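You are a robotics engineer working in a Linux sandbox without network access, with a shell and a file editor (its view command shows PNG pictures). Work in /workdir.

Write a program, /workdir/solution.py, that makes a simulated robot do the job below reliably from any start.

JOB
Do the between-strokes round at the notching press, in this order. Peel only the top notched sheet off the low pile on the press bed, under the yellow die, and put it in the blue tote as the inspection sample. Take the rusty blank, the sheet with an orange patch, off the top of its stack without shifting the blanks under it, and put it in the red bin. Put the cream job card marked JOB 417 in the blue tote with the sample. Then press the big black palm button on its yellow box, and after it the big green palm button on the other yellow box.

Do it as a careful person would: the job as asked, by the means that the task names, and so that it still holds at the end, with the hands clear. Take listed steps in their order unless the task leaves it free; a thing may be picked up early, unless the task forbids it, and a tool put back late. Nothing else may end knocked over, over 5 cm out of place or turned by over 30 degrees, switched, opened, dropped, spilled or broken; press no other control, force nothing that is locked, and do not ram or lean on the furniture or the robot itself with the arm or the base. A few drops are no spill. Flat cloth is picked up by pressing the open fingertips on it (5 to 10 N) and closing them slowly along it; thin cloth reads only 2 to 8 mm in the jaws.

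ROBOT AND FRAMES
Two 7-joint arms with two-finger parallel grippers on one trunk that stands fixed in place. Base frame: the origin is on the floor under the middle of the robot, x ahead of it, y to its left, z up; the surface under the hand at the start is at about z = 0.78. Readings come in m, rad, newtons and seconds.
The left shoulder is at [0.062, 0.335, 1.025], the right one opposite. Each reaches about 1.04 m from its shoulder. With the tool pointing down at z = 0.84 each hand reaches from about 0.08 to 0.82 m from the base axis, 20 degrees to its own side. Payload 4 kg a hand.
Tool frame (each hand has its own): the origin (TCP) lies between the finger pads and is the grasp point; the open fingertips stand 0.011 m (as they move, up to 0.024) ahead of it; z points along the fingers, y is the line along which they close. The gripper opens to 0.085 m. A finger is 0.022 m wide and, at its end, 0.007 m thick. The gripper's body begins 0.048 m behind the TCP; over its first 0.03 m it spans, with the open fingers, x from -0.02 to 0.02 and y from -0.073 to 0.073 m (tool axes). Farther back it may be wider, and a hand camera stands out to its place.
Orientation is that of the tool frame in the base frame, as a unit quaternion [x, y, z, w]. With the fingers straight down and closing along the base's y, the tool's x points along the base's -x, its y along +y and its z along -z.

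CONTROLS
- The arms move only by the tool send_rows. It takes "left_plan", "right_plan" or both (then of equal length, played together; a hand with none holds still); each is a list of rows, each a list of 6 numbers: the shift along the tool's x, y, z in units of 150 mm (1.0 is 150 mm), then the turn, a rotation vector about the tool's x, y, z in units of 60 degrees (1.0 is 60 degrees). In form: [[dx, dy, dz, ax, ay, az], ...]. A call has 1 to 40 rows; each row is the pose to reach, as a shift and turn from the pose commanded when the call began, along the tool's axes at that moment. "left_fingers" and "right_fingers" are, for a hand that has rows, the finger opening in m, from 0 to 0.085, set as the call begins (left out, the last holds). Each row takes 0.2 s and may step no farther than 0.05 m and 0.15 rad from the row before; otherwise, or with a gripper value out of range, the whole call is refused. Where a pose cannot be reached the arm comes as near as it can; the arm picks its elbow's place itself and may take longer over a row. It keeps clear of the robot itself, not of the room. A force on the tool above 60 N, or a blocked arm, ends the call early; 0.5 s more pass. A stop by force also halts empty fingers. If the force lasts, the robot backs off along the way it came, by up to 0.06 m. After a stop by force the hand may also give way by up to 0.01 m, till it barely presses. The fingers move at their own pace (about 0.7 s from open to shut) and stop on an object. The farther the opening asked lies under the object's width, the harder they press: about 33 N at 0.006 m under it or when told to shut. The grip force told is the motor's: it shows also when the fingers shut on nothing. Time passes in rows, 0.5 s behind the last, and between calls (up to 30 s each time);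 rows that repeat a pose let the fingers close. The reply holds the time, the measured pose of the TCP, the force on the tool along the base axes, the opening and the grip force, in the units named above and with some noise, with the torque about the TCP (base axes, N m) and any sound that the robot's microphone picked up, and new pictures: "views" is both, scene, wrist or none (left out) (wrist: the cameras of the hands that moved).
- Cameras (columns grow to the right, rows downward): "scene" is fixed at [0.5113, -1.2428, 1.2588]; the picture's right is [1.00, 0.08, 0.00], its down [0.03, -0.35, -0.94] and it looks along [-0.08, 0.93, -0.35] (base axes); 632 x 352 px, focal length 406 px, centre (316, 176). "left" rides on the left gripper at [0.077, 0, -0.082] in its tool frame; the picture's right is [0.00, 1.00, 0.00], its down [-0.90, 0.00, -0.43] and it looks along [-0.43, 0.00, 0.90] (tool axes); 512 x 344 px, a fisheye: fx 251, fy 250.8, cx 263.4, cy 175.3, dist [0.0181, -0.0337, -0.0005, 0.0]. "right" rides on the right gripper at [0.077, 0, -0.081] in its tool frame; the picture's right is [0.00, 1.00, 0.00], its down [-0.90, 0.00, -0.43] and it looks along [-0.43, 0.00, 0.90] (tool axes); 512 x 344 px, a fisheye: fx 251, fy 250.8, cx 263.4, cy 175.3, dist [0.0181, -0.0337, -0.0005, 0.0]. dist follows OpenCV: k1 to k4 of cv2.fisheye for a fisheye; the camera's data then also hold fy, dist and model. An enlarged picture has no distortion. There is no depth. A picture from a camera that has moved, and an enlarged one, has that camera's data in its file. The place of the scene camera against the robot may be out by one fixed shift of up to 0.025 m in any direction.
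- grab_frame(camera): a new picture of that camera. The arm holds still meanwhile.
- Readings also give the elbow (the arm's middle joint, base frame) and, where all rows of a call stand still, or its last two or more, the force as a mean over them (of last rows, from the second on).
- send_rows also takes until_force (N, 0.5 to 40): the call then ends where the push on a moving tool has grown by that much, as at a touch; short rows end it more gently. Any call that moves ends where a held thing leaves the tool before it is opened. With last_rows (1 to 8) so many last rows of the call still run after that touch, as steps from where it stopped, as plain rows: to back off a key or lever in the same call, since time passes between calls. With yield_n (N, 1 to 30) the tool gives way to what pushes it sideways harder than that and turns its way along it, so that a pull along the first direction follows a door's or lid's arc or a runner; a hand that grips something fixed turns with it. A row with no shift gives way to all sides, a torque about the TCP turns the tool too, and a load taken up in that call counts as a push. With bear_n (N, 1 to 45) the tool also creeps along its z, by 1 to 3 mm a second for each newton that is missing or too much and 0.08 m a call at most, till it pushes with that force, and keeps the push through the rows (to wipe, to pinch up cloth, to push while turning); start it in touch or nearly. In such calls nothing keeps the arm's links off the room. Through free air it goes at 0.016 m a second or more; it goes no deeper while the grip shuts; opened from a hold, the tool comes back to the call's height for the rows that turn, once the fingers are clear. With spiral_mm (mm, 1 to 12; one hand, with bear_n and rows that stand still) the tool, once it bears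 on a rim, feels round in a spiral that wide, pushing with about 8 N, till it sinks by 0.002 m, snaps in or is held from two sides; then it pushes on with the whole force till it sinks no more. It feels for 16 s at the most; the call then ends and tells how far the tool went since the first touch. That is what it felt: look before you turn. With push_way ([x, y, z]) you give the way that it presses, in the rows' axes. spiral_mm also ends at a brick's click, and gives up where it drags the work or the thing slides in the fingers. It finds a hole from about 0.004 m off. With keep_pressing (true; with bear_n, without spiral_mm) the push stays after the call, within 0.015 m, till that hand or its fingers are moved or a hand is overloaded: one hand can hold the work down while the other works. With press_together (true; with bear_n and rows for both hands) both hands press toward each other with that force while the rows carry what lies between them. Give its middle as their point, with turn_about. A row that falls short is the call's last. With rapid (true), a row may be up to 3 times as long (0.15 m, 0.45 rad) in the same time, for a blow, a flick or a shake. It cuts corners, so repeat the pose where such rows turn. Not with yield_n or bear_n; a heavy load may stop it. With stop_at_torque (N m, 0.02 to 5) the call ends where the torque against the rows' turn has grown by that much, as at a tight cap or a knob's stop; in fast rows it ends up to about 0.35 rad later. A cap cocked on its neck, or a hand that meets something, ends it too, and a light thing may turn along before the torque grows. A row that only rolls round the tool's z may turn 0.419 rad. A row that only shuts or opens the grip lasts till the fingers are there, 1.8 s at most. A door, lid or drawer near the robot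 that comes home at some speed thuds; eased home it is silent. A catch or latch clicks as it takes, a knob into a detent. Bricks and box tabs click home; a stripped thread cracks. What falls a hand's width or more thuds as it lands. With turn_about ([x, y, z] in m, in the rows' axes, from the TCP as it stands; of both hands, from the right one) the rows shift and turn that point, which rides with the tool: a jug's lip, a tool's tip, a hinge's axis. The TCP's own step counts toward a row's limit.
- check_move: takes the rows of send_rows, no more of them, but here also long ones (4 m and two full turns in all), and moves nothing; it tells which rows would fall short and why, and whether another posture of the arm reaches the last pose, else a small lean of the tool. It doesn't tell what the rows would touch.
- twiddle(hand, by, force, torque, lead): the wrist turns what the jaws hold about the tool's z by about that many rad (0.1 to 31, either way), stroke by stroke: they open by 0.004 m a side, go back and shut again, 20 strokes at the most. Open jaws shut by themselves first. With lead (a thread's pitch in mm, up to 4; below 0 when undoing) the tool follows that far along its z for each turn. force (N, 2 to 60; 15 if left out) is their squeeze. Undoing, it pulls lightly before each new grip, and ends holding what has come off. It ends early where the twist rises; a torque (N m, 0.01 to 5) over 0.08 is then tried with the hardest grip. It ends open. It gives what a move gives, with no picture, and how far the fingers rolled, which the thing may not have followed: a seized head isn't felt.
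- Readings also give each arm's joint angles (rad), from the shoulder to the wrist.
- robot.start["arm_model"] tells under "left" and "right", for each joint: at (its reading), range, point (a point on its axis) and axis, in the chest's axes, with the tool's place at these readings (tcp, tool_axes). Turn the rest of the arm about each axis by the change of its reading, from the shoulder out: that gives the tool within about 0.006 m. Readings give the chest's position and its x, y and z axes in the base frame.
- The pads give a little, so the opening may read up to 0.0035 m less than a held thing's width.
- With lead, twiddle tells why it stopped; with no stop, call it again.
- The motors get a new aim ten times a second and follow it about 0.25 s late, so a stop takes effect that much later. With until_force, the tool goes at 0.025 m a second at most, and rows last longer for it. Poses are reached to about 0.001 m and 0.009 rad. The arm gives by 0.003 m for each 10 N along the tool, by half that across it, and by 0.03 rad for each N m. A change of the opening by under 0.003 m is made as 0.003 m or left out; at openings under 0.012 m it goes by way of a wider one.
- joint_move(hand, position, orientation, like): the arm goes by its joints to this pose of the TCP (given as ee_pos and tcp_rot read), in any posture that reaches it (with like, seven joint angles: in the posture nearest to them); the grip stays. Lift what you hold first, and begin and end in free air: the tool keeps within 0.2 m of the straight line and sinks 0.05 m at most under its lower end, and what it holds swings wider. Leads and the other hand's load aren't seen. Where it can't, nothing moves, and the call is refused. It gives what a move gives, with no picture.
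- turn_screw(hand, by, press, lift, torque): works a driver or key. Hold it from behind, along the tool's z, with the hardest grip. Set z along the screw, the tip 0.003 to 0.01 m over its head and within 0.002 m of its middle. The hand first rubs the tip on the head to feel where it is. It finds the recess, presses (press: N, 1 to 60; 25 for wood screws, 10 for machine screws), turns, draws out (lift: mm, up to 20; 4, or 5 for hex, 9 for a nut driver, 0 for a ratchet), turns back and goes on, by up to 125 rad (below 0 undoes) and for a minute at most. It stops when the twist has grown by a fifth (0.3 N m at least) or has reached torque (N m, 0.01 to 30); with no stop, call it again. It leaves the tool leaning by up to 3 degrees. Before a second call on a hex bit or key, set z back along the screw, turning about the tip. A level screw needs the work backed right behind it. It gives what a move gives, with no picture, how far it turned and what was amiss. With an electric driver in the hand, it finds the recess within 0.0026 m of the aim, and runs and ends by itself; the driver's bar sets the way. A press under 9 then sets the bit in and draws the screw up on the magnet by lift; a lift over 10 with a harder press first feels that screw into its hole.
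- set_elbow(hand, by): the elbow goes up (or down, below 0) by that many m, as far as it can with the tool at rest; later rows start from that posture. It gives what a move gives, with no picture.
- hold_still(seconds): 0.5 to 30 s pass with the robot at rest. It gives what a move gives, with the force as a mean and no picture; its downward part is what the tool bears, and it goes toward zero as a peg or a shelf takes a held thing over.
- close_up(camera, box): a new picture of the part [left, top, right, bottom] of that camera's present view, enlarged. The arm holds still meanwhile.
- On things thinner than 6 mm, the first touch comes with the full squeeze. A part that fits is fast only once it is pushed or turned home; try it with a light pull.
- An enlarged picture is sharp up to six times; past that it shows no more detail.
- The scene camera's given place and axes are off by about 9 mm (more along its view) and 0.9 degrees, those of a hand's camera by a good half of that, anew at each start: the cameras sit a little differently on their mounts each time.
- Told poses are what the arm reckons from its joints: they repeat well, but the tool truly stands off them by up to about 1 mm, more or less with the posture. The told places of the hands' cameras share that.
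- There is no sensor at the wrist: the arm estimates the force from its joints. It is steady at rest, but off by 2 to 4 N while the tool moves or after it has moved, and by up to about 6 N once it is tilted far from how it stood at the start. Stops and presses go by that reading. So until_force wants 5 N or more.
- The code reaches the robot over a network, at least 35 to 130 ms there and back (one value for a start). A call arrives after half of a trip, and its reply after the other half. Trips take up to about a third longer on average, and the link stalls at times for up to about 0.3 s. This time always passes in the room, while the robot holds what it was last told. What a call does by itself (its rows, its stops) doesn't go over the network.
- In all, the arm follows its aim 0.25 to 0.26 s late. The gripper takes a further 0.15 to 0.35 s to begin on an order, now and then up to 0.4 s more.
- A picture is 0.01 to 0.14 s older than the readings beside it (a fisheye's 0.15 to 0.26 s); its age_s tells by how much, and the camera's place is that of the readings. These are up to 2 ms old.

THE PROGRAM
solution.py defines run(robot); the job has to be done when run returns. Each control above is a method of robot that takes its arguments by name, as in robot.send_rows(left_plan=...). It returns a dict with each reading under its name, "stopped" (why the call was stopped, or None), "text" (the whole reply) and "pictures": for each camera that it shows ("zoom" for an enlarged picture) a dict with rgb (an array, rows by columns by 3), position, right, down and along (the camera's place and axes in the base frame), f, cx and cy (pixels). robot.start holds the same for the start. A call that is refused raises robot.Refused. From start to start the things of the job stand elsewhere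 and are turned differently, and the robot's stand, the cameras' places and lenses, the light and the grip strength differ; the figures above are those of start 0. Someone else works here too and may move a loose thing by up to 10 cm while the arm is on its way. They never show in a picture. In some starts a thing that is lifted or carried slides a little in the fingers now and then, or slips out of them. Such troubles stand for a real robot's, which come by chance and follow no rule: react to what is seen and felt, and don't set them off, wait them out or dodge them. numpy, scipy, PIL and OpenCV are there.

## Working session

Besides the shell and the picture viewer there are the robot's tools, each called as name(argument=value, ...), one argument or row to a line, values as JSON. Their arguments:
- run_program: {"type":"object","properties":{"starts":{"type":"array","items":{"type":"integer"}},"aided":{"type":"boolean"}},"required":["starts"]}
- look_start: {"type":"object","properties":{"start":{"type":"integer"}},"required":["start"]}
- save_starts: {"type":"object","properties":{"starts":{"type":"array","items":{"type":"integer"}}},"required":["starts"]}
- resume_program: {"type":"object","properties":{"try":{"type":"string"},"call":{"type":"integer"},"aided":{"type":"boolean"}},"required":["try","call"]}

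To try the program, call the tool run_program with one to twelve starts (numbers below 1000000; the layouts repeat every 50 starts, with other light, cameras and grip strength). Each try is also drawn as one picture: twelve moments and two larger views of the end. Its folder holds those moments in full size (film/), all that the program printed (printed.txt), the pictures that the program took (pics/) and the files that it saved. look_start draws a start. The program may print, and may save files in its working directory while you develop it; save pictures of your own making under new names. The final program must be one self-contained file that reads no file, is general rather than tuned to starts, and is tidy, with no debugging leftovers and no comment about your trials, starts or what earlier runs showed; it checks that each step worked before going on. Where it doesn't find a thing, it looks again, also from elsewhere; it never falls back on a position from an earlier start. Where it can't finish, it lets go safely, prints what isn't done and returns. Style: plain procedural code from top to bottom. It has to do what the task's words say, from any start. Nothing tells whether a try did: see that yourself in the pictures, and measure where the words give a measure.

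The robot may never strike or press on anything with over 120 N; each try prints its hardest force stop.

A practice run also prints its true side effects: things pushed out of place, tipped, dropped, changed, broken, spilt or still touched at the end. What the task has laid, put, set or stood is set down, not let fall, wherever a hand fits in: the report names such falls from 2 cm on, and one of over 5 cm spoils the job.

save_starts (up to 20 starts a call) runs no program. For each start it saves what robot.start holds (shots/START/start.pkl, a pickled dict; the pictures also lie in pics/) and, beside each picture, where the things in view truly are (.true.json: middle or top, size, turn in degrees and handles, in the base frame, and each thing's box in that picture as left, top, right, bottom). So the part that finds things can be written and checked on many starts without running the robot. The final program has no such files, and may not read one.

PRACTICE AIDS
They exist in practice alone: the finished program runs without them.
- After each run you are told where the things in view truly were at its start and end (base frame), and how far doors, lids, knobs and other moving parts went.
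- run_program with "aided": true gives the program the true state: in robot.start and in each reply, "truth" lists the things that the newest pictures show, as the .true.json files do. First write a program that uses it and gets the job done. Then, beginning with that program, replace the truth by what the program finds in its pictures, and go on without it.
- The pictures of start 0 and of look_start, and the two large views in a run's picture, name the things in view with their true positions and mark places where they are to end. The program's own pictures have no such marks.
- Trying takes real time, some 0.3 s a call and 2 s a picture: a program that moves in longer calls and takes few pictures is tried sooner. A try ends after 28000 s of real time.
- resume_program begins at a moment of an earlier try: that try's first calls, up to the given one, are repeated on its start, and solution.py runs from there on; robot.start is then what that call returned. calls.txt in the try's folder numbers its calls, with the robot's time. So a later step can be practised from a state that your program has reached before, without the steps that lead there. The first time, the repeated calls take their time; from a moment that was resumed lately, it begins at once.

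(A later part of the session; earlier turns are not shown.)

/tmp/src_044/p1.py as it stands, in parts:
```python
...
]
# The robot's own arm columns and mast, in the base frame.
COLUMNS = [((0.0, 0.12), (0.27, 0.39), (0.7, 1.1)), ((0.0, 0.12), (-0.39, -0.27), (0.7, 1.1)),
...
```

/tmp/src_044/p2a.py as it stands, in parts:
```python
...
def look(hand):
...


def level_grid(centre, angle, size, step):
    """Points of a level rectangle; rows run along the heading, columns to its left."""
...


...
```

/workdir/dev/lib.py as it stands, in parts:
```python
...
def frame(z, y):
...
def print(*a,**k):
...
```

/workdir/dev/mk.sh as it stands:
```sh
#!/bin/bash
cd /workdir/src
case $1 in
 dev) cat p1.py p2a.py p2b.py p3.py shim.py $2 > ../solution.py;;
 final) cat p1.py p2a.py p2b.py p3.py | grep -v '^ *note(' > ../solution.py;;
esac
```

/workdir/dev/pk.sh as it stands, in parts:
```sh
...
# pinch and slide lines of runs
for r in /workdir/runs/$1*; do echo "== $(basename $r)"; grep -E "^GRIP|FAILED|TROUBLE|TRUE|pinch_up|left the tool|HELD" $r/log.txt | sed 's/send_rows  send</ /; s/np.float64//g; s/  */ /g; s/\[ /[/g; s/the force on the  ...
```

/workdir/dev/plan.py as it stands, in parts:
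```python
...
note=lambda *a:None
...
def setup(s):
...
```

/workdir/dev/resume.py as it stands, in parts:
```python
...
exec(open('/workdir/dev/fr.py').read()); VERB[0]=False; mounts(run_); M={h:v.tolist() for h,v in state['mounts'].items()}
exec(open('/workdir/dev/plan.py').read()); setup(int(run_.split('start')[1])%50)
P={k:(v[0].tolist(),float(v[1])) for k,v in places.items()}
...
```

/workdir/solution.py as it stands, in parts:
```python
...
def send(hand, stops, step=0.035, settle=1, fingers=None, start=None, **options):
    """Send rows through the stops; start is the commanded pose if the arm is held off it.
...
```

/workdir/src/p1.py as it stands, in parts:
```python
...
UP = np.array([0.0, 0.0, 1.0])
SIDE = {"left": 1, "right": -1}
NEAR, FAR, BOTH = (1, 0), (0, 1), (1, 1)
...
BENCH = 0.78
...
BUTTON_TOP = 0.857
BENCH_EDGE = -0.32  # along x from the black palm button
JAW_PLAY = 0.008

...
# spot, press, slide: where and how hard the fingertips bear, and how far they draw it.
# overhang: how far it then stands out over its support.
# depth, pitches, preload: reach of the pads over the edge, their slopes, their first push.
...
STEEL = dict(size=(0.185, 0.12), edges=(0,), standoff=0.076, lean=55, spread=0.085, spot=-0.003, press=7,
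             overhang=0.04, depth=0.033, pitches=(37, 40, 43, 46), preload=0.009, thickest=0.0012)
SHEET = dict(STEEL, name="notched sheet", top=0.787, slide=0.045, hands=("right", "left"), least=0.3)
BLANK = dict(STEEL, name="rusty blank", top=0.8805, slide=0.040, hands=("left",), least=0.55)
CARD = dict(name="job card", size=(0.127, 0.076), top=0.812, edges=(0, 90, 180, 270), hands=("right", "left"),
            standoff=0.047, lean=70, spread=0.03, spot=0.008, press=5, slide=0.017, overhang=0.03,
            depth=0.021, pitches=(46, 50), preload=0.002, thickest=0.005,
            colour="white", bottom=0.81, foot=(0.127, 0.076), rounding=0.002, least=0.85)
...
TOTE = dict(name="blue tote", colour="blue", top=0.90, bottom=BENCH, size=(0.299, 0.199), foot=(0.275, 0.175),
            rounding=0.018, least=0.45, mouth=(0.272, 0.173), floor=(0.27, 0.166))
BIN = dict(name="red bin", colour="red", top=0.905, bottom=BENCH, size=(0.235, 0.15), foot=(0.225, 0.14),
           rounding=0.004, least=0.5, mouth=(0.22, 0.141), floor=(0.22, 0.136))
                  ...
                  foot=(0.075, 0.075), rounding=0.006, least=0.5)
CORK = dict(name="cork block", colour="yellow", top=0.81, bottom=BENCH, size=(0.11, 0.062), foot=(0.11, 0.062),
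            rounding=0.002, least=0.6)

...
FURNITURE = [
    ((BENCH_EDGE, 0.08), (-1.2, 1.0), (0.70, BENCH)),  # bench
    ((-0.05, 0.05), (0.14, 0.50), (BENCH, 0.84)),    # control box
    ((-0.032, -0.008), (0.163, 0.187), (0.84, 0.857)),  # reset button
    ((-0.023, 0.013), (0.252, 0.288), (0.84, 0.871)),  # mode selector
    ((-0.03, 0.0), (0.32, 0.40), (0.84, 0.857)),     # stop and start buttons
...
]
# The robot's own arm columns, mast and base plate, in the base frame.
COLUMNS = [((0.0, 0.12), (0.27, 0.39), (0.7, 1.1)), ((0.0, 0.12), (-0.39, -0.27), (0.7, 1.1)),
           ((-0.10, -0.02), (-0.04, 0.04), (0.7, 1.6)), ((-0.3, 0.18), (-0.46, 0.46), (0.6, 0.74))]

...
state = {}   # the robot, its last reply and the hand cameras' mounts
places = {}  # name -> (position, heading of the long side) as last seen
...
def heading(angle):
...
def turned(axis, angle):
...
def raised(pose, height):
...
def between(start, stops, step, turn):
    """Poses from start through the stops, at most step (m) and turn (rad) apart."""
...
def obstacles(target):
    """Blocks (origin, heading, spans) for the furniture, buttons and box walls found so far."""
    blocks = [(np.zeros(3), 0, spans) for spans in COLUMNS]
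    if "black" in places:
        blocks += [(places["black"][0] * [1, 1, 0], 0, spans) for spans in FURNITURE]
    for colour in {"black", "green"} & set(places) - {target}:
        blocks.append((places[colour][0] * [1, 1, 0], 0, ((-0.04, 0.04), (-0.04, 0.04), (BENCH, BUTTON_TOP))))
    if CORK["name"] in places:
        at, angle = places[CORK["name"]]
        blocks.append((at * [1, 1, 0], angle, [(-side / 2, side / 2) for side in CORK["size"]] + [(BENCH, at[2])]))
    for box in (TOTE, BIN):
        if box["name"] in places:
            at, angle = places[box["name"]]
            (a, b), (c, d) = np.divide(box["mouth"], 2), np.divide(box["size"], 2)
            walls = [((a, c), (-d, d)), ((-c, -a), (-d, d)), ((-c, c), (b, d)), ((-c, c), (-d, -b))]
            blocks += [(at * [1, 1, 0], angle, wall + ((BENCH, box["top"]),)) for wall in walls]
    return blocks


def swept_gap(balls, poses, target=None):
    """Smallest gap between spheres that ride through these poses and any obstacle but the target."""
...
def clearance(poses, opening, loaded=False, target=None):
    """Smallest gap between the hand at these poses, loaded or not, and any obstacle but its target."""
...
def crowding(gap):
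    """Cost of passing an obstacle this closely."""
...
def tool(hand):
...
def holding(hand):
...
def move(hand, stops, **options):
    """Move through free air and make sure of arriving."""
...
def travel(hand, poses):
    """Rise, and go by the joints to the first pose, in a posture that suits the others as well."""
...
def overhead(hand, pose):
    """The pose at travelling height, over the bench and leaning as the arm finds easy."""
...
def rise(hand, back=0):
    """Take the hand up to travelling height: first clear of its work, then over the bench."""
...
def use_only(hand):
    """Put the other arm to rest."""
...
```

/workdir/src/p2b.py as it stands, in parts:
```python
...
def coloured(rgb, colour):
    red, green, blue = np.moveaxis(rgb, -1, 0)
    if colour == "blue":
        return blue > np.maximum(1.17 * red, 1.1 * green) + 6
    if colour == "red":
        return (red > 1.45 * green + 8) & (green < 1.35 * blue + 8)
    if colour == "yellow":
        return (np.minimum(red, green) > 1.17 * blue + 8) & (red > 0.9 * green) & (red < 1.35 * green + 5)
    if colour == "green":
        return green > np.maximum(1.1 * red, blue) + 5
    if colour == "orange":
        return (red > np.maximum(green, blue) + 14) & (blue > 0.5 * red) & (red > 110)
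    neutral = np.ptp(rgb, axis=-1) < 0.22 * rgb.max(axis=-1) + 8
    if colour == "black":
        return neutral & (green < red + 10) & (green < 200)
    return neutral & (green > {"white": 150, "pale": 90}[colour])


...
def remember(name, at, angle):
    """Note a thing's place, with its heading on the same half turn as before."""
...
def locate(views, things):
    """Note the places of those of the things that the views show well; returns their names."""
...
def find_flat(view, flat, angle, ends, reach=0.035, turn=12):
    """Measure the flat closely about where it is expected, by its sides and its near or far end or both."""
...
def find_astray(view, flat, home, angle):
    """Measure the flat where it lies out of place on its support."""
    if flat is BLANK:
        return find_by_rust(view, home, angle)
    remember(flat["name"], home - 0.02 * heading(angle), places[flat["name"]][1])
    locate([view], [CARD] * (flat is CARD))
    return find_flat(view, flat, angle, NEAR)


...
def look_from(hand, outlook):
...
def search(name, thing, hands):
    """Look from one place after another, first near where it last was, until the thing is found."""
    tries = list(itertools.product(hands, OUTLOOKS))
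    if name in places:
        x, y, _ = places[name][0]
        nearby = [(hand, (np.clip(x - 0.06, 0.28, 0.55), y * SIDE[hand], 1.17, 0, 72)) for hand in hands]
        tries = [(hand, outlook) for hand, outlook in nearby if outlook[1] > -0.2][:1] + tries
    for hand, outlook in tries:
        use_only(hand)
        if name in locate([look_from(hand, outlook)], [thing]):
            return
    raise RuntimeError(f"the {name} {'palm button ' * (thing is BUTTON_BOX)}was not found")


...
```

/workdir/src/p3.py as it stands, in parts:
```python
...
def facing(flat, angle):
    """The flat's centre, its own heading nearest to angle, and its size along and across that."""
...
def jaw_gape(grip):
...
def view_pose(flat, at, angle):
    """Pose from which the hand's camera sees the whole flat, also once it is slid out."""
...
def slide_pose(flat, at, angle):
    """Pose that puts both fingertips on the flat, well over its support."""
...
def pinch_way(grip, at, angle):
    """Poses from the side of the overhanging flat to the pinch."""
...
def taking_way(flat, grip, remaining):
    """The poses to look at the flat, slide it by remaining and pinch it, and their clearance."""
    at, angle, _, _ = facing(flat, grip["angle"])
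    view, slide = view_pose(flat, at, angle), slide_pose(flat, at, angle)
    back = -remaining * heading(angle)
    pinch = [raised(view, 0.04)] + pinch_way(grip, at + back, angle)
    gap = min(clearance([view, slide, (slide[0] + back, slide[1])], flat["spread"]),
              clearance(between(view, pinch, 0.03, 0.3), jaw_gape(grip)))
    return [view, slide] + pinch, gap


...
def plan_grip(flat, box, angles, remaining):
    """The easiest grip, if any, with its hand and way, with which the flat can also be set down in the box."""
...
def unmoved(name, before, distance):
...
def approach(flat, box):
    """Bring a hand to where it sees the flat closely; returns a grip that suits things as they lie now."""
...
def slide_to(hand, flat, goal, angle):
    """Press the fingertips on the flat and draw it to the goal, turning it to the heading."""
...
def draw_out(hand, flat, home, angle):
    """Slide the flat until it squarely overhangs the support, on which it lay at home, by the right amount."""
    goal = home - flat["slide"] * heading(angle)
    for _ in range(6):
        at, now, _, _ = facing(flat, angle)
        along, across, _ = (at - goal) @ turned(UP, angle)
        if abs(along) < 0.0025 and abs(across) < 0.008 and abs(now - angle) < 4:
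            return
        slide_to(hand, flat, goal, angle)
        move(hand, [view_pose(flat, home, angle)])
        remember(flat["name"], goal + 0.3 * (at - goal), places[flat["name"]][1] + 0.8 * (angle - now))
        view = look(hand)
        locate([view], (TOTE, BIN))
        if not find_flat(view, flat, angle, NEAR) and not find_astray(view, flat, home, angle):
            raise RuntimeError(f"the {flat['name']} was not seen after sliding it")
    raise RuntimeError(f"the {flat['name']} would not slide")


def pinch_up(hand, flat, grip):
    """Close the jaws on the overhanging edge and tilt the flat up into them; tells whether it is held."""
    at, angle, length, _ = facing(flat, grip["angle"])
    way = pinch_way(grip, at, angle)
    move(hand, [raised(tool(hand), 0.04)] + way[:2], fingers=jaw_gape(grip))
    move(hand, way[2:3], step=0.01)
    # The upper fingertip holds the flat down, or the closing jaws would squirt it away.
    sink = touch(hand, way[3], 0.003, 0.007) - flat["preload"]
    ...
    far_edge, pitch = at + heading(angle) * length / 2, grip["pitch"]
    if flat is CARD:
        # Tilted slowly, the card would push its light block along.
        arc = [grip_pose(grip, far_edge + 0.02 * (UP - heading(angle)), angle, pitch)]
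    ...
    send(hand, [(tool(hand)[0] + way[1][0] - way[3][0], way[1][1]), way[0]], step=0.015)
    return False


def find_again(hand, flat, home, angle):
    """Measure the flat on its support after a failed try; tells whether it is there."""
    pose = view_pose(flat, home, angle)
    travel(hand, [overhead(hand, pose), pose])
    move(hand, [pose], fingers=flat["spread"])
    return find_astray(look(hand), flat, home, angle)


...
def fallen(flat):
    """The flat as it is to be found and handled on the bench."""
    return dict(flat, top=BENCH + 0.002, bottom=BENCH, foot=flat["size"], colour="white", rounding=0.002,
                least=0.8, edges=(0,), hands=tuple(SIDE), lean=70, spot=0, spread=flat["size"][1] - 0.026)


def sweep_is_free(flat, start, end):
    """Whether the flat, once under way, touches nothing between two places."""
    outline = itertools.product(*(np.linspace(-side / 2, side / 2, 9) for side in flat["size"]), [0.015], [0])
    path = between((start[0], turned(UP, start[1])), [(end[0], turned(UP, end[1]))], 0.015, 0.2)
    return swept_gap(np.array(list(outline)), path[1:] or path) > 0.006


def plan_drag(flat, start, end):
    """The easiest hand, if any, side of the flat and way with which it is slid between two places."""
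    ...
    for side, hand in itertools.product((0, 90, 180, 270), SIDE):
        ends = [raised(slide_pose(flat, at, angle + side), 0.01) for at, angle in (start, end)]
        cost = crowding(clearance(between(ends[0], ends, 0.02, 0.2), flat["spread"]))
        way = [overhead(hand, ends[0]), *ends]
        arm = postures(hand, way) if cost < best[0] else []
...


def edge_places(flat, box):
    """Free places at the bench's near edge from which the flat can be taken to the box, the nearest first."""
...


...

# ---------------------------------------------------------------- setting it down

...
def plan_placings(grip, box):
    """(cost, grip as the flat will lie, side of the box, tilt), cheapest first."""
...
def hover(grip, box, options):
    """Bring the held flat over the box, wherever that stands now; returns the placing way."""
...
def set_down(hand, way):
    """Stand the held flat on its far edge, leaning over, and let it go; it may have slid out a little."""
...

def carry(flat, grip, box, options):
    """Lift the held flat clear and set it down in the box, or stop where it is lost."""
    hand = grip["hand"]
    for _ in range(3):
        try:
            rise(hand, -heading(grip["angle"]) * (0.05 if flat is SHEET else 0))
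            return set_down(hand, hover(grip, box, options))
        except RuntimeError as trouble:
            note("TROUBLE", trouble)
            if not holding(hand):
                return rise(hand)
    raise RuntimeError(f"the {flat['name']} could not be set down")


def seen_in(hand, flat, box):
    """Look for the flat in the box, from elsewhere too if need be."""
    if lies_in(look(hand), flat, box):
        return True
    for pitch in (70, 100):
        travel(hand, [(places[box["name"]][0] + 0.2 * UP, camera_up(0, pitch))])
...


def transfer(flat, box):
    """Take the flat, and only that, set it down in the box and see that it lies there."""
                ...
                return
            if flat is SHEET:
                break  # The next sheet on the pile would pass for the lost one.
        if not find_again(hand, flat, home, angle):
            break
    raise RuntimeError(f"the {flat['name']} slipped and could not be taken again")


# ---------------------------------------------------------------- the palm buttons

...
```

```bash
cd /workdir; python - <<'EOF'
s=open('/workdir/src/p1.py').read()
s=s.replace('''BENCH_EDGE = -0.32  # along x from the black palm button
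''','''BENCH_EDGE = 0.081  # the far one, along x from the black palm button
''')
s=s.replace('''((BENCH_EDGE, 0.08), (-1.2, 1.0), (0.70, BENCH)),  # bench''','''((-0.32, BENCH_EDGE), (-1.2, 1.0), (0.70, BENCH)),  # bench''')
s=s.replace('''# The robot's own arm columns, mast and base plate, in the base frame.''','''# The robot's own arm columns and mast, in the base frame.''')
s=s.replace(''', ((-0.3, 0.18), (-0.46, 0.46), (0.6, 0.74))]''',']')
s=s.replace('''colour="yellow", top=0.81, bottom=BENCH, size=(0.11, 0.062), foot=(0.11, 0.062),
            rounding=0.002, least=0.6)''','''colour="tan", top=0.81, bottom=BENCH, size=(0.11, 0.062), foot=(0.11, 0.062),
            rounding=0.002, least=0.55)''')
s=s.replace("((-0.04, 0.04), (-0.04, 0.04), (BENCH, BUTTON_TOP))))","((-0.04, 0.04), (-0.04, 0.04), (BENCH, BUTTON_TOP))))\n        blocks.append((places[colour][0] * [1, 1, 0], 0, ((-0.02, 0.02), (-0.055, 0.055), (BENCH, BENCH + 0.015))))")
open('/workdir/src/p1.py','w').write(s)

s=open('/workdir/src/p2b.py').read()
s=s.replace('''    if colour == "green":
''','''    if colour == "tan":
        return (red > 1.13 * blue + 8) & (green > 0.65 * red)
    if colour == "green":
''')
s=s.replace('''    remember(flat["name"], home - 0.02 * heading(angle), places[flat["name"]][1])
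    locate([view], [CARD] * (flat is CARD))
    return find_flat(view, flat, angle, NEAR)
''','''    if flat is SHEET:
        remember(flat["name"], home - 0.02 * heading(angle), places[flat["name"]][1])
        return find_flat(view, flat, angle, NEAR)
    return locate([view], [flat]) and find_flat(view, flat, angle, BOTH, 0.015)
''')
s=s.replace('''        if name in locate([look_from(hand, outlook)], [thing]):
            return
''','''        view = look_from(hand, outlook)
        if name in locate([view], [thing]):
            return view
''')
s=s.replace('''until the thing is found."""''','''until a view shows the thing; returns that."""''')
open('/workdir/src/p2b.py','w').write(s)

s=open('/workdir/src/p3.py').read()
a=s.index('def edge_places'); b=s.index('# ---------------------------------------------------------------- setting it down')
s=s[:a]+'''def next_drag(flat, goal):
    """The next place on the flat's way to the goal, which may lead round a corner, and the drag to it."""
    start = places[flat["name"]]
    field = level_grid(places["black"][0] * [1, 1, 0] + [-0.11, 0, goal[0][2]], 0, (0.3, 1.2), 0.02).reshape(-1, 3)
    detours = np.linalg.norm(field - start[0], axis=1) + np.linalg.norm(field - goal[0], axis=1)
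    for stop in [goal, *itertools.product(field[np.argsort(detours)[:300]], np.linspace(start[1], goal[1], 3))]:
        if sweep_is_free(flat, start, stop) and sweep_is_free(flat, stop, goal):
            drag = plan_drag(flat, start, stop)
            if drag and plan_drag(flat, stop, goal):
                return stop, drag
    raise RuntimeError(f"the fallen {flat['name']} cannot be slid to the bench's edge")


def edge_grip(flat, box):
    """A place between the palm buttons where a corner of the flat stands out over the bench, and a grip for it."""
    name, (at, now), angle = flat["name"], places[flat["name"]], flat["edges"][0]
    ends = [now + (angle + turn - now + 90) % 180 - 90 for turn in (0, 90)]
    for y, end in itertools.product((-0.18, -0.2, -0.16, -0.23), sorted(ends, key=lambda end: abs(end - now))):
        places[name] = at, end
        _, _, length, width = facing(flat, angle)
        corner = places["black"][0] * [1, 1, 0] + [BENCH_EDGE + flat["overhang"], y, flat["top"]]
        goal = places[name] = corner + length / 2 * heading(angle) + 0.3 * width * heading(angle + 90), end
        grip = sweep_is_free(flat, goal, goal) and plan_grip(flat, box, [angle], 0)[0]
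        places[name] = at, now
        if grip:
            return goal, grip
    raise RuntimeError(f"there is no room to take the fallen {name}")


def fetch(flat, box):
    """Find the flat on the bench and slide it to the edge; returns its place there and a grip."""
    name = flat["name"]
    locate([search(name, flat, flat["hands"])], (CORK, TOTE, BIN))
    goal, grip = edge_grip(flat, box)
    for _ in range(6):
        if unmoved(name, goal, 0.02):
            return goal[0], grip
        stop, (hand, side, way) = next_drag(flat, goal)
        note("FETCH", places[name], goal, stop, hand, side)
        use_only(hand)
        travel(hand, way)
        move(hand, way[:1], fingers=flat["spread"])
        slide_to(hand, flat, stop[0], stop[1] + side)
        remember(name, *stop)
        locate([search(name, flat, [hand] + flat["hands"])], (CORK, TOTE, BIN))
    raise RuntimeError(f"the fallen {name} would not slide")


'''+s[b:]
s=s.replace('''least=0.8, edges=(0,), hands=tuple(SIDE), lean=70, spot=0, spread=flat["size"][1] - 0.026)''','''least=0.8, edges=(120,), hands=list(SIDE), lean=75, spot=0, spread=min(flat["size"][1] - 0.026, 0.085),
                slide=0)''')
s=s.replace('''def find_again(hand, flat, home, angle):
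    """Measure the flat on its support after a failed try; tells whether it is there."""
    pose = view_pose(flat, home, angle)
    travel(hand, [overhead(hand, pose), pose])
    move(hand, [pose], fingers=flat["spread"])
    return find_astray(look(hand), flat, home, angle)
''','''def find_again(flat, grip, home):
    """Measure the flat on its support, where it lay at home; tells whether it is there."""
    hand, angle = grip["hand"], grip["angle"]
    view = view_pose(flat, home, angle)
    use_only(hand)
    travel(hand, [overhead(hand, view), view] + pinch_way(grip, home - flat["slide"] * heading(angle), angle))
    move(hand, [view], fingers=flat["spread"])
    return find_astray(look(hand), flat, home, angle)
''')
s=s.replace('''    """Slide the flat until it squarely overhangs the support, on which it lay at home, by the right amount."""''','''    """Slide the flat until it squarely overhangs the support on which it lay at home; tells whether it does."""''')
s=s.replace('''abs(now - angle) < 4:
            return
''','''abs(now - angle) < 4:
            return True
''')
s=s.replace('''            raise RuntimeError(f"the {flat['name']} was not seen after sliding it")
    raise RuntimeError(f"the {flat['name']} would not slide")''','''            break
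    return False''')
s=s.replace('''    if flat is CARD:
        # Tilted''','''    if flat["name"] == CARD["name"]:
        # Tilted''')
a=s.index('def carry('); b=s.index('def seen_in')
s=s[:a]+'''def carry(flat, grip, box, options):
    """Lift the held flat clear and set it down in the box; tells whether it stayed in the jaws until there."""
    hand = grip["hand"]
    for _ in range(3):
        try:
            rise(hand, -heading(grip["angle"]) * (0.02 if flat is SHEET else 0))
            set_down(hand, hover(grip, box, options))
            return True
        except RuntimeError as trouble:
            note("TROUBLE", trouble)
            if not holding(hand):
                at, angle = places[box["name"]]
                inside = np.all(np.abs((tool(hand)[0] - at) @ turned(UP, angle))[:2] < np.divide(box["mouth"], 2))
                rise(hand)
                return inside
    raise RuntimeError(f"the {flat['name']} could not be set down")


'''+s[b:]
a=s.index('def transfer('); b=s.index('# ---------------------------------------------------------------- the palm buttons')
s=s[:a]+'''def transfer(thing, box):
    """Take the flat thing, and only that, set it down in the box and see that it lies there."""
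    flat, grip = thing, approach(thing, box)
    home, grip["angle"], _, _ = facing(flat, grip["angle"])
    for _ in range(5):
        hand, state["grip"] = grip["hand"], grip
        if draw_out(hand, flat, home, grip["angle"]):
            options = plan_placings(grip, box)
            if pinch_up(hand, flat, grip) and carry(flat, grip, box, options) and seen_in(hand, thing, box):
                return
        if not find_again(flat, grip, home):
            flat = fallen(thing)
            home, grip = fetch(flat, box)
            if not find_again(flat, grip, home):
                break
    raise RuntimeError(f"the {flat['name']} slipped and could not be taken again")


'''+s[b:]
open('/workdir/src/p3.py','w').write(s)

s=open('/workdir/src/p1.py').read()
s=s.replace("overhang=0.04,","overhang=0.027,").replace("overhang=0.03,","overhang=0.022,").replace("# overhang: how far it then stands out over its support.","# overhang: how far a corner has to stand out over the bench's edge to be taken there.")
open('/workdir/src/p1.py','w').write(s)
EOF
cat > /tmp/f.py <<'EOF'
exec(open('/workdir/dev/plan.py').read())
for s in range(int(sys.argv[1]),50,int(sys.argv[2])):
    setup(s); rng=np.random.default_rng(s); home=places['job card']; places['cork block']=np.array([*home[0][:2],0.81]),home[1]
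    f=fallen(CARD)
    while True:
        a=rng.uniform(-100,100); p=home[0]+heading(a)*rng.uniform(0.07,0.17); p[2]=0.782; st=p,home[1]+rng.normal()*25
        outline = np.array(list(itertools.product(*(np.linspace(-side / 2, side / 2, 9) for side in f["size"]), [0.015], [0])))
        if swept_gap(outline,[(p,turned(UP,st[1]))])>0 and p[0]>places['black'][0][0]-0.3: break
    places['job card']=st; t0=time.time(); r=''
    try:
        g,grip=edge_grip(f,TOTE); r='y %.2f %.0f %s r%d s%d o%.3f'%(g[0][1]-places['black'][0][1],g[1],grip['hand'][0],grip['roll'],grip['skew'],grip['offset'])
        stop,d=next_drag(f,g); r+=' %s %s %d'%('direct' if stop is g else 'via',d[0][0],d[1])
    except RuntimeError: r+=' NONE'
    print('%2d B%.3f card %s %.0f'%(s,places['black'][0][0],(p-places['black'][0])[:2],st[1]),r,'%.0fs'%(time.time()-t0),flush=True)
EOF
for i in 0 1; do OMP_NUM_THREADS=1 timeout 500 python /tmp/f.py $i 2 > /tmp/f$i.txt 2>&1 & done; wait; sort -n /tmp/f[01].txt | sed 's/  */ /g'
```

```text
 0 B0.585 card [-0.253 -0.447] -81 NONE 5s
 1 B0.535 card [-0.032 -0.113] -82 NONE 5s
 2 B0.535 card [-0.127 0.015] -98 NONE 5s
 3 B0.535 card [-0.159 0.013] -95 NONE 5s
 4 B0.535 card [-0.221 -0.329] -90 NONE 5s
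 5 B0.535 card [-0.01 -0.158] -85 NONE 5s
 6 B0.585 card [-0.082 -0.32 ] -93 NONE 5s
 7 B0.535 card [-0.09 0.007] -97 NONE 5s
 8 B0.535 card [-0.13 -0.315] -66 NONE 5s
 9 B0.535 card [-0.155 -0.076] -101 NONE 5s
10 B0.535 card [-0.113 -0.169] -78 NONE 3s
11 B0.535 card [-0.138 -0.245] -92 NONE 3s
12 B0.535 card [-0.129 -0.351] -71 NONE 4s
13 B0.585 card [-0.189 -0.103] -66 NONE 3s
14 B0.535 card [-0.095 -0.156] -112 NONE 4s
15 B0.535 card [-0.116 -0.211] -126 NONE 5s
16 B0.535 card [-0.125 -0.004] -64 NONE 5s
17 B0.535 card [-0.153 -0.198] -90 NONE 5s
18 B0.535 card [-0.102 -0.261] -73 NONE 5s
19 B0.535 card [-0.132 -0.242] -115 NONE 5s
20 B0.635 card [-0.124 0.015] -102 NONE 5s
21 B0.585 card [-0.217 -0.221] -110 NONE 5s
22 B0.535 card [-0.183 -0.152] -99 NONE 5s
23 B0.535 card [-0.097 -0.036] -91 NONE 5s
24 B0.535 card [-0.143 -0.076] -119 NONE 5s
25 B0.535 card [-0.062 -0.193] -84 NONE 5s
26 B0.535 card [-0.124 0.061] -101 NONE 5s
27 B0.535 card [-0.157 0.124] -66 NONE 5s
28 B0.585 card [-0.156 -0.347] -98 NONE 5s
29 B0.535 card [-0.134 -0.013] -76 NONE 4s
30 B0.535 card [-0.167 -0.071] -114 NONE 5s
31 B0.535 card [-0.129 -0.133] -84 NONE 5s
32 B0.535 card [-0.122 -0.386] -136 NONE 5s
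33 B0.535 card [-0.111 -0.044] -75 NONE 5s
34 B0.535 card [-0.26 -0.448] -26 NONE 5s
35 B0.585 card [-0.137 -0.26 ] -61 NONE 5s
36 B0.535 card [-0.104 -0.115] -87 NONE 5s
37 B0.535 card [-0.132 0.072] -123 NONE 5s
38 B0.535 card [-0.14 -0.009] -71 NONE 5s
39 B0.585 card [-0.111 -0.033] -85 NONE 5s
40 B0.535 card [-0.138 0.068] -109 NONE 5s
41 B0.535 card [-0.237 0.121] -90 NONE 0s
42 B0.535 card [-0.13 -0.318] -71 NONE 0s
43 B0.535 card [-0.155 -0.001] -66 NONE 5s
44 B0.535 card [-0.146 0.05 ] -72 NONE 5s
45 B0.535 card [-0.116 -0.273] -87 NONE 5s
46 B0.535 card [-0.086 -0.244] -126 NONE 5s
47 B0.535 card [-0.138 -0.083] -137 NONE 5s
48 B0.535 card [-0.115 -0.31 ] -85 NONE 4s
49 B0.535 card [-0.112 0.11 ] -87 NONE 2s
```

```bash
cd /workdir; cat > /tmp/g.py <<'EOF'
exec(open('/workdir/dev/plan.py').read())
setup(2); f=fallen(CARD); angle=120
corner = places["black"][0] * [1, 1, 0] + [BENCH_EDGE + f["overhang"], -0.18, f["top"]]
goal=places['job card']=corner+0.0635*heading(angle)+0.3*0.076*heading(angle+90),120
print(goal,sweep_is_free(f,goal,goal))
at=goal[0]
print('view',clearance([view_pose(f,at,angle)],f['spread']),'slide',clearance([slide_pose(f,at,angle)],f['spread']))
for skew,roll in itertools.product((0,20,40),(1,-1)):
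  print(skew,roll,[round(1000*clearance(between(pinch_way(g,at,angle)[0],pinch_way(g,at,angle),0.03,0.3),jaw_gape(g)),1) for off in (0,-0.1,-0.2,-0.3) for g in [dict(angle=angle,length=0.127,width=0.076,depth=0.021,pitch=46,roll=roll,skew=skew*roll,offset=off*0.076)]])
EOF
python /tmp/g.py | sed 's/np.float64//g'
```

```text
(array([ 0.587, -0.156,  0.782]), 120) True
view 0.041118292711705084 slide 0.002898979485566392
0 1 [(-9.2), (-2.6), (3.9), (4.1)]
0 -1 [(-9.2), (-2.6), (3.9), (4.1)]
20 1 [(-9.0), (-12.7), (-19.3), (-25.9)]
20 -1 [(-6.3), (0.3), (4.8), (5.6)]
40 1 [(-71.0), (-77.6), (-84.2), (-90.8)]
40 -1 [(-16.3), (-13.4), (-12.2), (-10.5)]
```

```bash
cd /workdir; python - <<'EOF'
s=open('/workdir/src/p1.py').read()
s=s.replace('''    ((-0.32, BENCH_EDGE), (-1.2, 1.0), (0.70, BENCH)),  # bench
''','')
s=s.replace('''        blocks += [(places["black"][0] * [1, 1, 0], 0, spans) for spans in FURNITURE]
''','''        bench = [((-0.32, BENCH_EDGE), (-1.2, 1.0), (0.70, BENCH))] * (target != "bench")
        blocks += [(places["black"][0] * [1, 1, 0], 0, spans) for spans in FURNITURE + bench]
''')
open('/workdir/src/p1.py','w').write(s)
s=open('/workdir/src/p3.py').read()
s=s.replace('''(slide[0] + back, slide[1])], flat["spread"]),''','''(slide[0] + back, slide[1])], flat["spread"], target="bench"),''')
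s=s.replace('''[0.015], [0])
    path''','''[0], [0])
    path''').replace("path[1:] or path) > 0.006",'path[1:] or path, "bench") > 0.006')
s=s.replace('''        ends = [raised(slide_pose(flat, at, angle + side), 0.01) for at, angle in (start, end)]
        cost = crowding(clearance(between(ends[0], ends, 0.02, 0.2), flat["spread"]))
''','''        ends = [slide_pose(flat, at, angle + side) for at, angle in (start, end)]
        cost = crowding(clearance(between(ends[0], ends, 0.02, 0.2), flat["spread"], target="bench"))
''')
s=s.replace("+ 0.3 * width * heading(angle + 90), end","+ 0.2 * width * heading(angle + 90), end")
open('/workdir/src/p3.py','w').write(s)
EOF
sed -i 's/\[0.015\], \[0\])))/[0], [0])))/; s/turned(UP,st\[1\]))\])>0/turned(UP,st[1]))],"bench")>0/' /tmp/f.py
for i in 0 1; do OMP_NUM_THREADS=1 timeout 500 python /tmp/f.py $i 2 > /tmp/f$i.txt 2>&1 & done; wait; sort -n /tmp/f[01].txt | sed 's/  */ /g; s/card//'
```

```text
 0 B0.585  [-0.253 -0.447] -81 y -0.13 -60 r r-1 s-20 o-0.008 NONE 8s
 1 B0.535  [-0.208 -0.265] -76 y -0.13 -60 r r-1 s-20 o-0.008 via r 0 5s
 2 B0.535  [-0.127 0.015] -98 y -0.13 -60 r r-1 s-20 o-0.008 NONE 7s
 3 B0.535  [-0.159 0.013] -95 y -0.13 -60 r r-1 s-20 o-0.008 via r 90 4s
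 4 B0.535  [-0.221 -0.329] -90 y -0.13 -60 r r-1 s-20 o-0.008 via r 180 4s
 5 B0.535  [-0.01 -0.158] -85 y -0.13 -60 r r-1 s-20 o-0.008 direct r 180 4s
 6 B0.585  [-0.082 -0.32 ] -93 y -0.16 -150 r r-1 s-20 o-0.025 via r 90 6s
 7 B0.535  [-0.09 0.007] -97 y -0.13 -60 r r-1 s-20 o-0.008 via l 90 6s
 8 B0.535  [-0.13 -0.315] -66 y -0.13 -60 r r-1 s-20 o-0.008 direct r 180 5s
 9 B0.535  [-0.155 -0.076] -101 y -0.13 -60 r r-1 s-20 o-0.008 via r 90 4s
10 B0.535  [-0.113 -0.169] -78 y -0.13 -60 r r-1 s-20 o-0.008 direct r 180 5s
11 B0.535  [-0.138 -0.245] -92 y -0.13 -60 r r-1 s-20 o-0.008 direct r 180 4s
12 B0.535  [-0.129 -0.351] -71 y -0.13 -60 r r-1 s-20 o-0.008 via r 270 5s
13 B0.585  [-0.189 -0.103] -66 y -0.13 -60 r r-1 s-20 o-0.008 via r 180 4s
14 B0.535  [-0.095 -0.156] -112 y -0.16 -150 r r-1 s-20 o-0.025 direct r 90 4s
15 B0.535  [-0.116 -0.211] -126 y -0.16 -150 r r-1 s-20 o-0.025 direct r 270 6s
16 B0.535  [-0.125 -0.004] -64 y -0.13 -60 r r-1 s-20 o-0.008 NONE 10s
17 B0.535  [-0.153 -0.198] -90 y -0.13 -60 r r-1 s-20 o-0.008 direct r 180 6s
18 B0.535  [-0.102 -0.261] -73 y -0.13 -60 r r-1 s-20 o-0.008 direct r 0 4s
19 B0.535  [-0.132 -0.242] -115 y -0.16 -150 r r-1 s-20 o-0.025 direct r 180 5s
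20 B0.635  [-0.124 0.015] -102 NONE 8s
21 B0.585  [-0.217 -0.221] -110 y -0.16 -150 r r-1 s-20 o-0.025 direct r 90 4s
22 B0.535  [-0.183 -0.152] -99 y -0.13 -60 r r-1 s-20 o-0.008 direct r 90 5s
23 B0.535  [-0.097 -0.036] -91 y -0.13 -60 r r-1 s-20 o-0.008 via r 90 6s
24 B0.535  [-0.143 -0.076] -119 y -0.16 -150 r r-1 s-20 o-0.025 via r 270 6s
25 B0.535  [-0.062 -0.193] -84 y -0.13 -60 r r-1 s-20 o-0.008 direct r 90 5s
26 B0.535  [-0.124 0.061] -101 y -0.13 -60 r r-1 s-20 o-0.008 NONE 9s
27 B0.535  [-0.157 0.124] -66 y -0.13 -60 r r-1 s-20 o-0.008 NONE 7s
28 B0.585  [-0.156 -0.347] -98 y -0.13 -60 r r-1 s-20 o-0.008 via r 180 4s
29 B0.535  [-0.134 -0.013] -76 y -0.13 -60 r r-1 s-20 o-0.008 NONE 7s
30 B0.535  [-0.167 -0.071] -114 y -0.16 -150 r r-1 s-20 o-0.025 NONE 6s
31 B0.535  [-0.129 -0.133] -84 y -0.13 -60 r r-1 s-20 o-0.008 via r 180 4s
32 B0.535  [-0.122 -0.386] -136 y -0.16 -150 r r-1 s-20 o-0.025 via r 90 6s
33 B0.535  [-0.111 -0.044] -75 y -0.13 -60 r r-1 s-20 o-0.008 via r 90 5s
34 B0.535  [-0.26 -0.448] -26 y -0.13 -60 r r-1 s-20 o-0.008 NONE 10s
35 B0.585  [-0.137 -0.26 ] -61 y -0.16 -150 r r-1 s-20 o-0.025 direct r 180 7s
36 B0.535  [-0.104 -0.115] -87 y -0.13 -60 r r-1 s-20 o-0.008 via r 180 6s
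37 B0.535  [-0.132 0.072] -123 y -0.16 -150 r r-1 s-20 o-0.025 via l 0 7s
38 B0.535  [-0.14 -0.009] -71 y -0.13 -60 r r-1 s-20 o-0.008 via r 90 6s
39 B0.585  [-0.111 -0.033] -85 y -0.13 -60 r r-1 s-20 o-0.008 via r 90 4s
40 B0.535  [-0.138 0.068] -109 y -0.16 -150 r r-1 s-20 o-0.025 via r 90 5s
41 B0.535  [-0.237 0.121] -90 NONE 0s
42 B0.535  [-0.13 -0.318] -71 NONE 0s
43 B0.535  [-0.155 -0.001] -66 y -0.13 -60 r r-1 s-20 o-0.008 via r 90 4s
44 B0.535  [-0.146 0.05 ] -72 y -0.13 -60 r r-1 s-20 o-0.008 NONE 6s
45 B0.535  [-0.116 -0.273] -87 y -0.13 -60 r r-1 s-20 o-0.008 direct r 180 3s
46 B0.535  [-0.086 -0.244] -126 y -0.16 -150 r r-1 s-20 o-0.025 direct r 90 6s
47 B0.535  [-0.138 -0.083] -137 y -0.16 -150 r r-1 s-20 o-0.025 via r 270 5s
48 B0.535  [-0.115 -0.31 ] -85 y -0.13 -60 r r-1 s-20 o-0.008 via r 0 4s
49 B0.535  [-0.112 0.11 ] -87 y -0.13 -60 r r-1 s-20 o-0.008 NONE 7s
```

```bash
cd /workdir; python - <<'EOF'
s=open('/workdir/src/p3.py').read()
s=s.replace('''def sweep_is_free(flat, start, end):
    """Whether the flat, once under way, touches nothing between two places."""''','''def sweep_gap(flat, start, end):
    """How closely the flat, once under way, passes anything on the bench between two places."""''')
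s=s.replace('path[1:] or path, "bench") > 0.006','path[1:] or path, "bench")')
s=s.replace('''    for stop in [goal, *itertools.product(field[np.argsort(detours)[:300]], np.linspace(start[1], goal[1], 3))]:
        if sweep_is_free(flat, start, stop) and sweep_is_free(flat, stop, goal):
''','''    stops = [goal, *itertools.product(field[np.argsort(detours)[:400]], np.linspace(start[1], goal[1], 3))]
    for margin, stop in itertools.product((0.006, 0, -0.006), stops):
        if sweep_gap(flat, start, stop) > margin and sweep_gap(flat, stop, goal) > margin:
''')
s=s.replace("grip = sweep_is_free(flat, goal, goal) and","grip = sweep_gap(flat, goal, goal) > 0.006 and")
open('/workdir/src/p3.py','w').write(s)
EOF
cat > src/t7.py <<'EOF'

_DROPPED = set(); _carry = carry; _transfer = transfer
def carry(flat, grip, box, options):
    """practice only: open the jaws somewhere in the first lift"""
    if flat["name"] in _DROPPED: return _carry(flat, grip, box, options)
    _DROPPED.add(flat["name"]); hand = grip["hand"]
    rng = np.random.default_rng(int(state["robot"].start["pictures"]["left"]["f"] * 1000 + places["blue tote"][0][0] * 1e5 + len(_DROPPED)))
    now = tool(hand); clear = now[0] - heading(grip["angle"]) * (0.02 if flat is SHEET else 0) + 0.05 * UP, now[1]
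    high = raised(clear, 0.11)
    poses = between(now, [raised(now, 0.02), clear, high, overhead(hand, high)], 0.035, 0.11)
    k = rng.integers(0, 3)
    if k: send(hand, poses[:k], settle=0)
    send(hand, poses[k:k + 4], step=0.05, fingers=0.005, settle=1)
    send(hand, [tool(hand)], fingers=0, settle=3)
    note("DROP", flat["name"], k, tool(hand)[0])
    rise(hand)
    return False
def transfer(flat, box):
    if flat["name"] in _WHICH:
        try: _transfer(flat, box); note("RECOVERED", flat["name"])
        except RuntimeError as e: note("FAILED", e)
def press_button(colour): pass
EOF
(cat src/t7.py; echo '_WHICH=["job card"]') > src/t9.py; dev/mk.sh dev t9.py; python -c "import ast;ast.parse(open('solution.py').read())"
```

```text
(no output)
```

run_program(
  starts=[244,245,246,247],
  aided=true,
)

```text
start 244: the program ran to its end; ended at 195 s after 82 calls; force stops 0; side effects: job card was dropped, not set down; job card was let fall 11 cm into its place; picture: runs/056_start244/film.png
truly, at the start (base frame, m): notched sheet middle [0.819, -0.203, 0.787], turned -77.0 degrees; dispatch tote middle [0.308, -0.244, 0.84], turned 94.0 degrees; rusty blank middle [0.702, 0.234, 0.88], turned -90.0 degrees; reject bin middle [0.341, 0.235, 0.842], turned 161.0 degrees; job card middle [0.3, 0.023, 0.811], turned -90.0 degrees; black palm button middle [0.535, -0.02, 0.849], slid to -0.0 (shut 0.0, open 0.006); green palm button middle [0.535, -0.4, 0.849], slid to -0.0 (shut 0.0, open 0.006); counter reset button middle [0.515, 0.155, 0.852], slid to -0.0 (shut 0.0, open 0.005); mode selector middle [0.53, 0.25, 0.854], turned to 0.0 degrees (shut 0.0, open 60.0); sanding block middle [0.3, 0.023, 0.795], turned -90.0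 degrees; stop button middle [0.52, 0.315, 0.852], slid to -0.0 (shut 0.0, open 0.005); start button middle [0.52, 0.365, 0.852], slid to -0.0 (shut 0.0, open 0.005); mains isolator middle [0.43, -0.88, 0.863], turned to 90.0 degrees (shut 0.0, open 90.0)
truly, at the end (base frame, m): notched sheet middle [0.819, -0.203, 0.787], turned -77.0 degrees; dispatch tote middle [0.308, -0.244, 0.84], turned 94.0 degrees; rusty blank middle [0.702, 0.234, 0.88], turned -90.0 degrees; reject bin middle [0.341, 0.235, 0.842], turned 161.0 degrees; job card middle [0.376, 0.026, 0.781], turned -90.0 degrees; black palm button middle [0.535, -0.02, 0.849], slid to -0.0 (shut 0.0, open 0.006); green palm button middle [0.535, -0.4, 0.849], slid to -0.0 (shut 0.0, open 0.006); sanding block middle [0.293, 0.023, 0.795], turned -92.0 degrees; counter reset button middle [0.515, 0.155, 0.852], slid to -0.0 (shut 0.0, open 0.005); mains isolator middle [0.43, -0.88, 0.863], turned to 90.0 degrees (shut 0.0, open 90.0)
truly, parts that move: black palm button slides from 0 (shut) to 6 (open) mm: -0 at the start, -0 to -0 on the way, -0 at the end; green palm button slides from 0 (shut) to 6 (open) mm: -0 at the start, -0 to -0 on the way, -0 at the end; counter reset button slides from 0 (shut) to 5 (open) mm: -0 at the start, -0 to -0 on the way, -0 at the end; mode selector turns from 0 (shut) to 60 (open) degrees: 0 at the start, 0 to 0 on the way, 0 at the end; stop button slides from 0 (shut) to 5 (open) mm: -0 at the start, -0 to -0 on the way, -0 at the end; start button slides from 0 (shut) to 5 (open) mm: -0 at the start, -0 to -0 on the way, -0 at the end; mains isolator turns from 0 (shut) to 90 (open) degrees: 90 at the start, 90 to 90 on the way, 90 at the end; emergency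 stop knob slides from 0 (shut) to 8 (open) mm: 0 at the start, 0 to 0 on the way, 0 at the end
The round is done.

start 245: the program ran to its end; ended at 299 s after 135 calls; force stops 0; side effects: job card was dropped, not set down; job card was let fall 24 cm into its place; picture: runs/056_start245/film.png
truly, at the start (base frame, m): notched sheet middle [0.819, -0.203, 0.787], turned -77.0 degrees; dispatch tote middle [0.343, -0.675, 0.84], turned -118.0 degrees; rusty blank middle [0.702, 0.234, 0.88], turned -90.0 degrees; reject bin middle [0.326, 0.027, 0.843], turned -1.0 degrees; job card middle [0.3, -0.324, 0.811], turned -90.0 degrees; black palm button middle [0.535, -0.02, 0.849], slid to -0.0 (shut 0.0, open 0.006); green palm button middle [0.535, -0.4, 0.849], slid to -0.0 (shut 0.0, open 0.006); sanding block middle [0.3, -0.324, 0.795], turned -90.0 degrees; counter reset button middle [0.515, 0.155, 0.852], slid to -0.0 (shut 0.0, open 0.005); mode selector middle [0.53, 0.25, 0.854], turned to 0.0 degrees (shut 0.0, open 60.0)
truly, at the end (base frame, m): notched sheet middle [0.819, -0.203, 0.787], turned -77.0 degrees; dispatch tote middle [0.343, -0.675, 0.84], turned -118.0 degrees; rusty blank middle [0.702, 0.234, 0.88], turned -90.0 degrees; reject bin middle [0.326, 0.027, 0.843], turned -1.0 degrees; job card middle [0.264, -0.164, 0.781], turned -66.0 degrees; black palm button middle [0.535, -0.02, 0.849], slid to -0.0 (shut 0.0, open 0.006); green palm button middle [0.535, -0.4, 0.849], slid to -0.0 (shut 0.0, open 0.006); big spanner middle [0.255, 0.674, 0.785], turned -88.0 degrees; marker pen middle [0.35, 0.65, 0.789], turned -82.0 degrees; sanding block middle [0.299, -0.292, 0.795], turned -89.0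 degrees
truly, parts that move: black palm button slides from 0 (shut) to 6 (open) mm: -0 at the start, -0 to -0 on the way, -0 at the end; green palm button slides from 0 (shut) to 6 (open) mm: -0 at the start, -0 to -0 on the way, -0 at the end; counter reset button slides from 0 (shut) to 5 (open) mm: -0 at the start, -0 to -0 on the way, -0 at the end; mode selector turns from 0 (shut) to 60 (open) degrees: 0 at the start, 0 to 0 on the way, 0 at the end; stop button slides from 0 (shut) to 5 (open) mm: -0 at the start, -0 to -0 on the way, -0 at the end; start button slides from 0 (shut) to 5 (open) mm: -0 at the start, -0 to -0 on the way, -0 at the end; emergency stop knob slides from 0 (shut) to 8 (open) mm: 0 at the start, 0 to 0 on the way, 0 at the end; mains isolator turns from 0 (shut) to 90 (open) degrees: 90 at the start, 90 to 90 on the way, 90 at the end
The round is done.

start 246: the program ran to its end; ended at 197 s after 81 calls; force stops 0; side effects: job card was dropped, not set down; job card was let fall 24 cm into its place; picture: runs/056_start246/film.png
truly, at the start (base frame, m): notched sheet middle [0.819, -0.153, 0.787], turned -77.0 degrees; dispatch tote middle [0.398, -0.545, 0.84], turned -82.0 degrees; rusty blank middle [0.702, 0.284, 0.88], turned -90.0 degrees; reject bin middle [0.318, 0.004, 0.842], turned -6.0 degrees; job card middle [0.3, -0.281, 0.811], turned -90.0 degrees; black palm button middle [0.535, 0.03, 0.849], slid to -0.0 (shut 0.0, open 0.006); green palm button middle [0.535, -0.35, 0.849], slid to -0.0 (shut 0.0, open 0.006); sanding block middle [0.3, -0.281, 0.795], turned -90.0 degrees; counter reset button middle [0.515, 0.205, 0.852], slid to -0.0 (shut 0.0, open 0.005); mode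 selector middle [0.53, 0.3, 0.854], turned to 0.0 degrees (shut 0.0, open 60.0)
truly, at the end (base frame, m): 
truly, parts that move: black palm button slides from 0 (shut) to 6 (open) mm: -0 at the start, -0 to -0 on the way, -0 at the end; green palm button slides from 0 (shut) to 6 (open) mm: -0 at the start, -0 to -0 on the way, -0 at the end; counter reset button slides from 0 (shut) to 5 (open) mm: -0 at the start, -0 to -0 on the way, -0 at the end; mode selector turns from 0 (shut) to 60 (open) degrees: 0 at the start, 0 to 0 on the way, 0 at the end; stop button slides from 0 (shut) to 5 (open) mm: -0 at the start, -0 to -0 on the way, -0 at the end; start button slides from 0 (shut) to 5 (open) mm: -0 at the start, -0 to -0 on the way, -0 at the end; emergency stop knob slides from 0 (shut) to 8 (open) mm: 0 at the start, 0 to 0 on the way, 0 at the end; mains isolator turns from 0 (shut) to 90 (open) degrees: 90 at the start, 90 to 90 on the way, 90 at the end
The round is done.

start 247: the program ran to its end; ended at 324 s after 131 calls; force stops 0; side effects: job card on the floor; job card was dropped, not set down; picture: runs/056_start247/film.png
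truly, at the start (base frame, m): notched sheet middle [0.819, -0.153, 0.787], turned -77.0 degrees; dispatch tote middle [0.343, -0.564, 0.84], turned 153.0 degrees; rusty blank middle [0.702, 0.284, 0.88], turned -90.0 degrees; reject bin middle [0.29, 0.22, 0.842], turned -166.0 degrees; job card middle [0.3, -0.162, 0.811], turned -90.0 degrees; black palm button middle [0.535, 0.03, 0.849], slid to -0.0 (shut 0.0, open 0.006); green palm button middle [0.535, -0.35, 0.849], slid to -0.0 (shut 0.0, open 0.006); counter reset button middle [0.515, 0.205, 0.852], slid to -0.0 (shut 0.0, open 0.005); mode selector middle [0.53, 0.3, 0.854], turned to 0.0 degrees (shut 0.0, open 60.0)
truly, at the end (base frame, m): notched sheet middle [0.819, -0.153, 0.787], turned -77.0 degrees; dispatch tote middle [0.343, -0.564, 0.84], turned 153.0 degrees; rusty blank middle [0.702, 0.284, 0.88], turned -90.0 degrees; reject bin middle [0.29, 0.22, 0.842], turned -166.0 degrees; job card middle [0.187, 0.268, 0.001], turned 45.0 degrees; black palm button middle [0.535, 0.03, 0.849], slid to -0.0 (shut 0.0, open 0.006); green palm button middle [0.535, -0.35, 0.849], slid to -0.0 (shut 0.0, open 0.006); big spanner middle [0.255, 0.724, 0.785], turned -88.0 degrees; mains isolator middle [0.43, -0.83, 0.863], turned to 90.0 degrees (shut 0.0, open 90.0); marker pen middle [0.35, 0.7, 0.789], turned -82.0 degrees
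truly, parts that move: black palm button slides from 0 (shut) to 6 (open) mm: -0 at the start, -0 to -0 on the way, -0 at the end; green palm button slides from 0 (shut) to 6 (open) mm: -0 at the start, -0 to -0 on the way, -0 at the end; counter reset button slides from 0 (shut) to 5 (open) mm: -0 at the start, -0 to -0 on the way, -0 at the end; mode selector turns from 0 (shut) to 60 (open) degrees: 0 at the start, 0 to 0 on the way, 0 at the end; stop button slides from 0 (shut) to 5 (open) mm: -0 at the start, -0 to -0 on the way, -0 at the end; start button slides from 0 (shut) to 5 (open) mm: -0 at the start, -0 to -0 on the way, -0 at the end; emergency stop knob slides from 0 (shut) to 8 (open) mm: 0 at the start, 0 to 0 on the way, 0 at the end; mains isolator turns from 0 (shut) to 90 (open) degrees: 90 at the start, 90 to 90 on the way, 90 at the end
The round is done.
```

```bash
cd /workdir; cat > dev/after.sh <<'EOF'
#!/bin/bash
# log after the practice drop, short
sed -n '/^DROP/,$p' /workdir/runs/$1/log.txt | grep -vE "^(QUALITY|EDGES)|ERR (blue|red)" | sed 's/send_rows  send</ /; s/grab_frame/PIC/; s/joint_move joints_to<travel/J /; s/np.float64//g; s/array//g; s/F \[[^]]*\]//; s/  */ /g; s/\[ /[/g; s/\(\.[0-9][0-9][0-9]\)[0-9]*/\1/g' | cut -c1-${2:-150}
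EOF
chmod +x dev/after.sh; for s in 244 245 246 247; do echo "== $s"; dev/after.sh 056_start$s 200 | grep -E "^(DROP|FETCH|FAILED|GRIP)|TRUE" | head -12; done
```

```text
== 244
DROP job card 2 [0.249 0.022 1.052]
 TRUE job card [0.376, 0.026, 0.781] -90.0 tilt 180
 TRUE sanding block [0.293, 0.023, 0.795] -92.0 tilt 0
GRIP ['right', (120.0), 50, -1, -20, -0.007] 5.579
FAILED the fallen job card cannot be slid to the bench's edge
== 245
DROP job card 0 [0.297 -0.258 1.030]
 TRUE job card [0.264, -0.164, 0.781] -66.0 tilt 180
 TRUE sanding block [0.299, -0.292, 0.795] -89.0 tilt 0
FAILED the job card was not found
== 246
DROP job card 2 [0.354 -0.278 1.048]
GRIP ['right', (120.0), 50, -1, -20, -0.025] 5.260
FAILED the fallen job card cannot be slid to the bench's edge
== 247
DROP job card 1 [0.354 -0.162 1.021]
 TRUE job card [0.421, -0.179, 0.781] 10.0 tilt 180
 TRUE sanding block [0.313, -0.162, 0.795] -91.0 tilt 0
GRIP ['right', (120.0), 50, -1, -20, -0.025] 5.240
FETCH (([0.419, -0.177, 0.782 ]), (10.940)) (([0.599, -0.131, 0.782 ]), (30.0)) (([0.599, -0.131, 0.782 ]), (30.0)) right 90
 TRUE job card [0.599, -0.135, 0.781] 29.0 tilt 180
 TRUE job card [0.6, -0.129, 0.781] 29.0 tilt 180
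 TRUE job card [0.187, 0.268, 0.001] 45.0 tilt 180
FAILED the left arm found no way to its work
```

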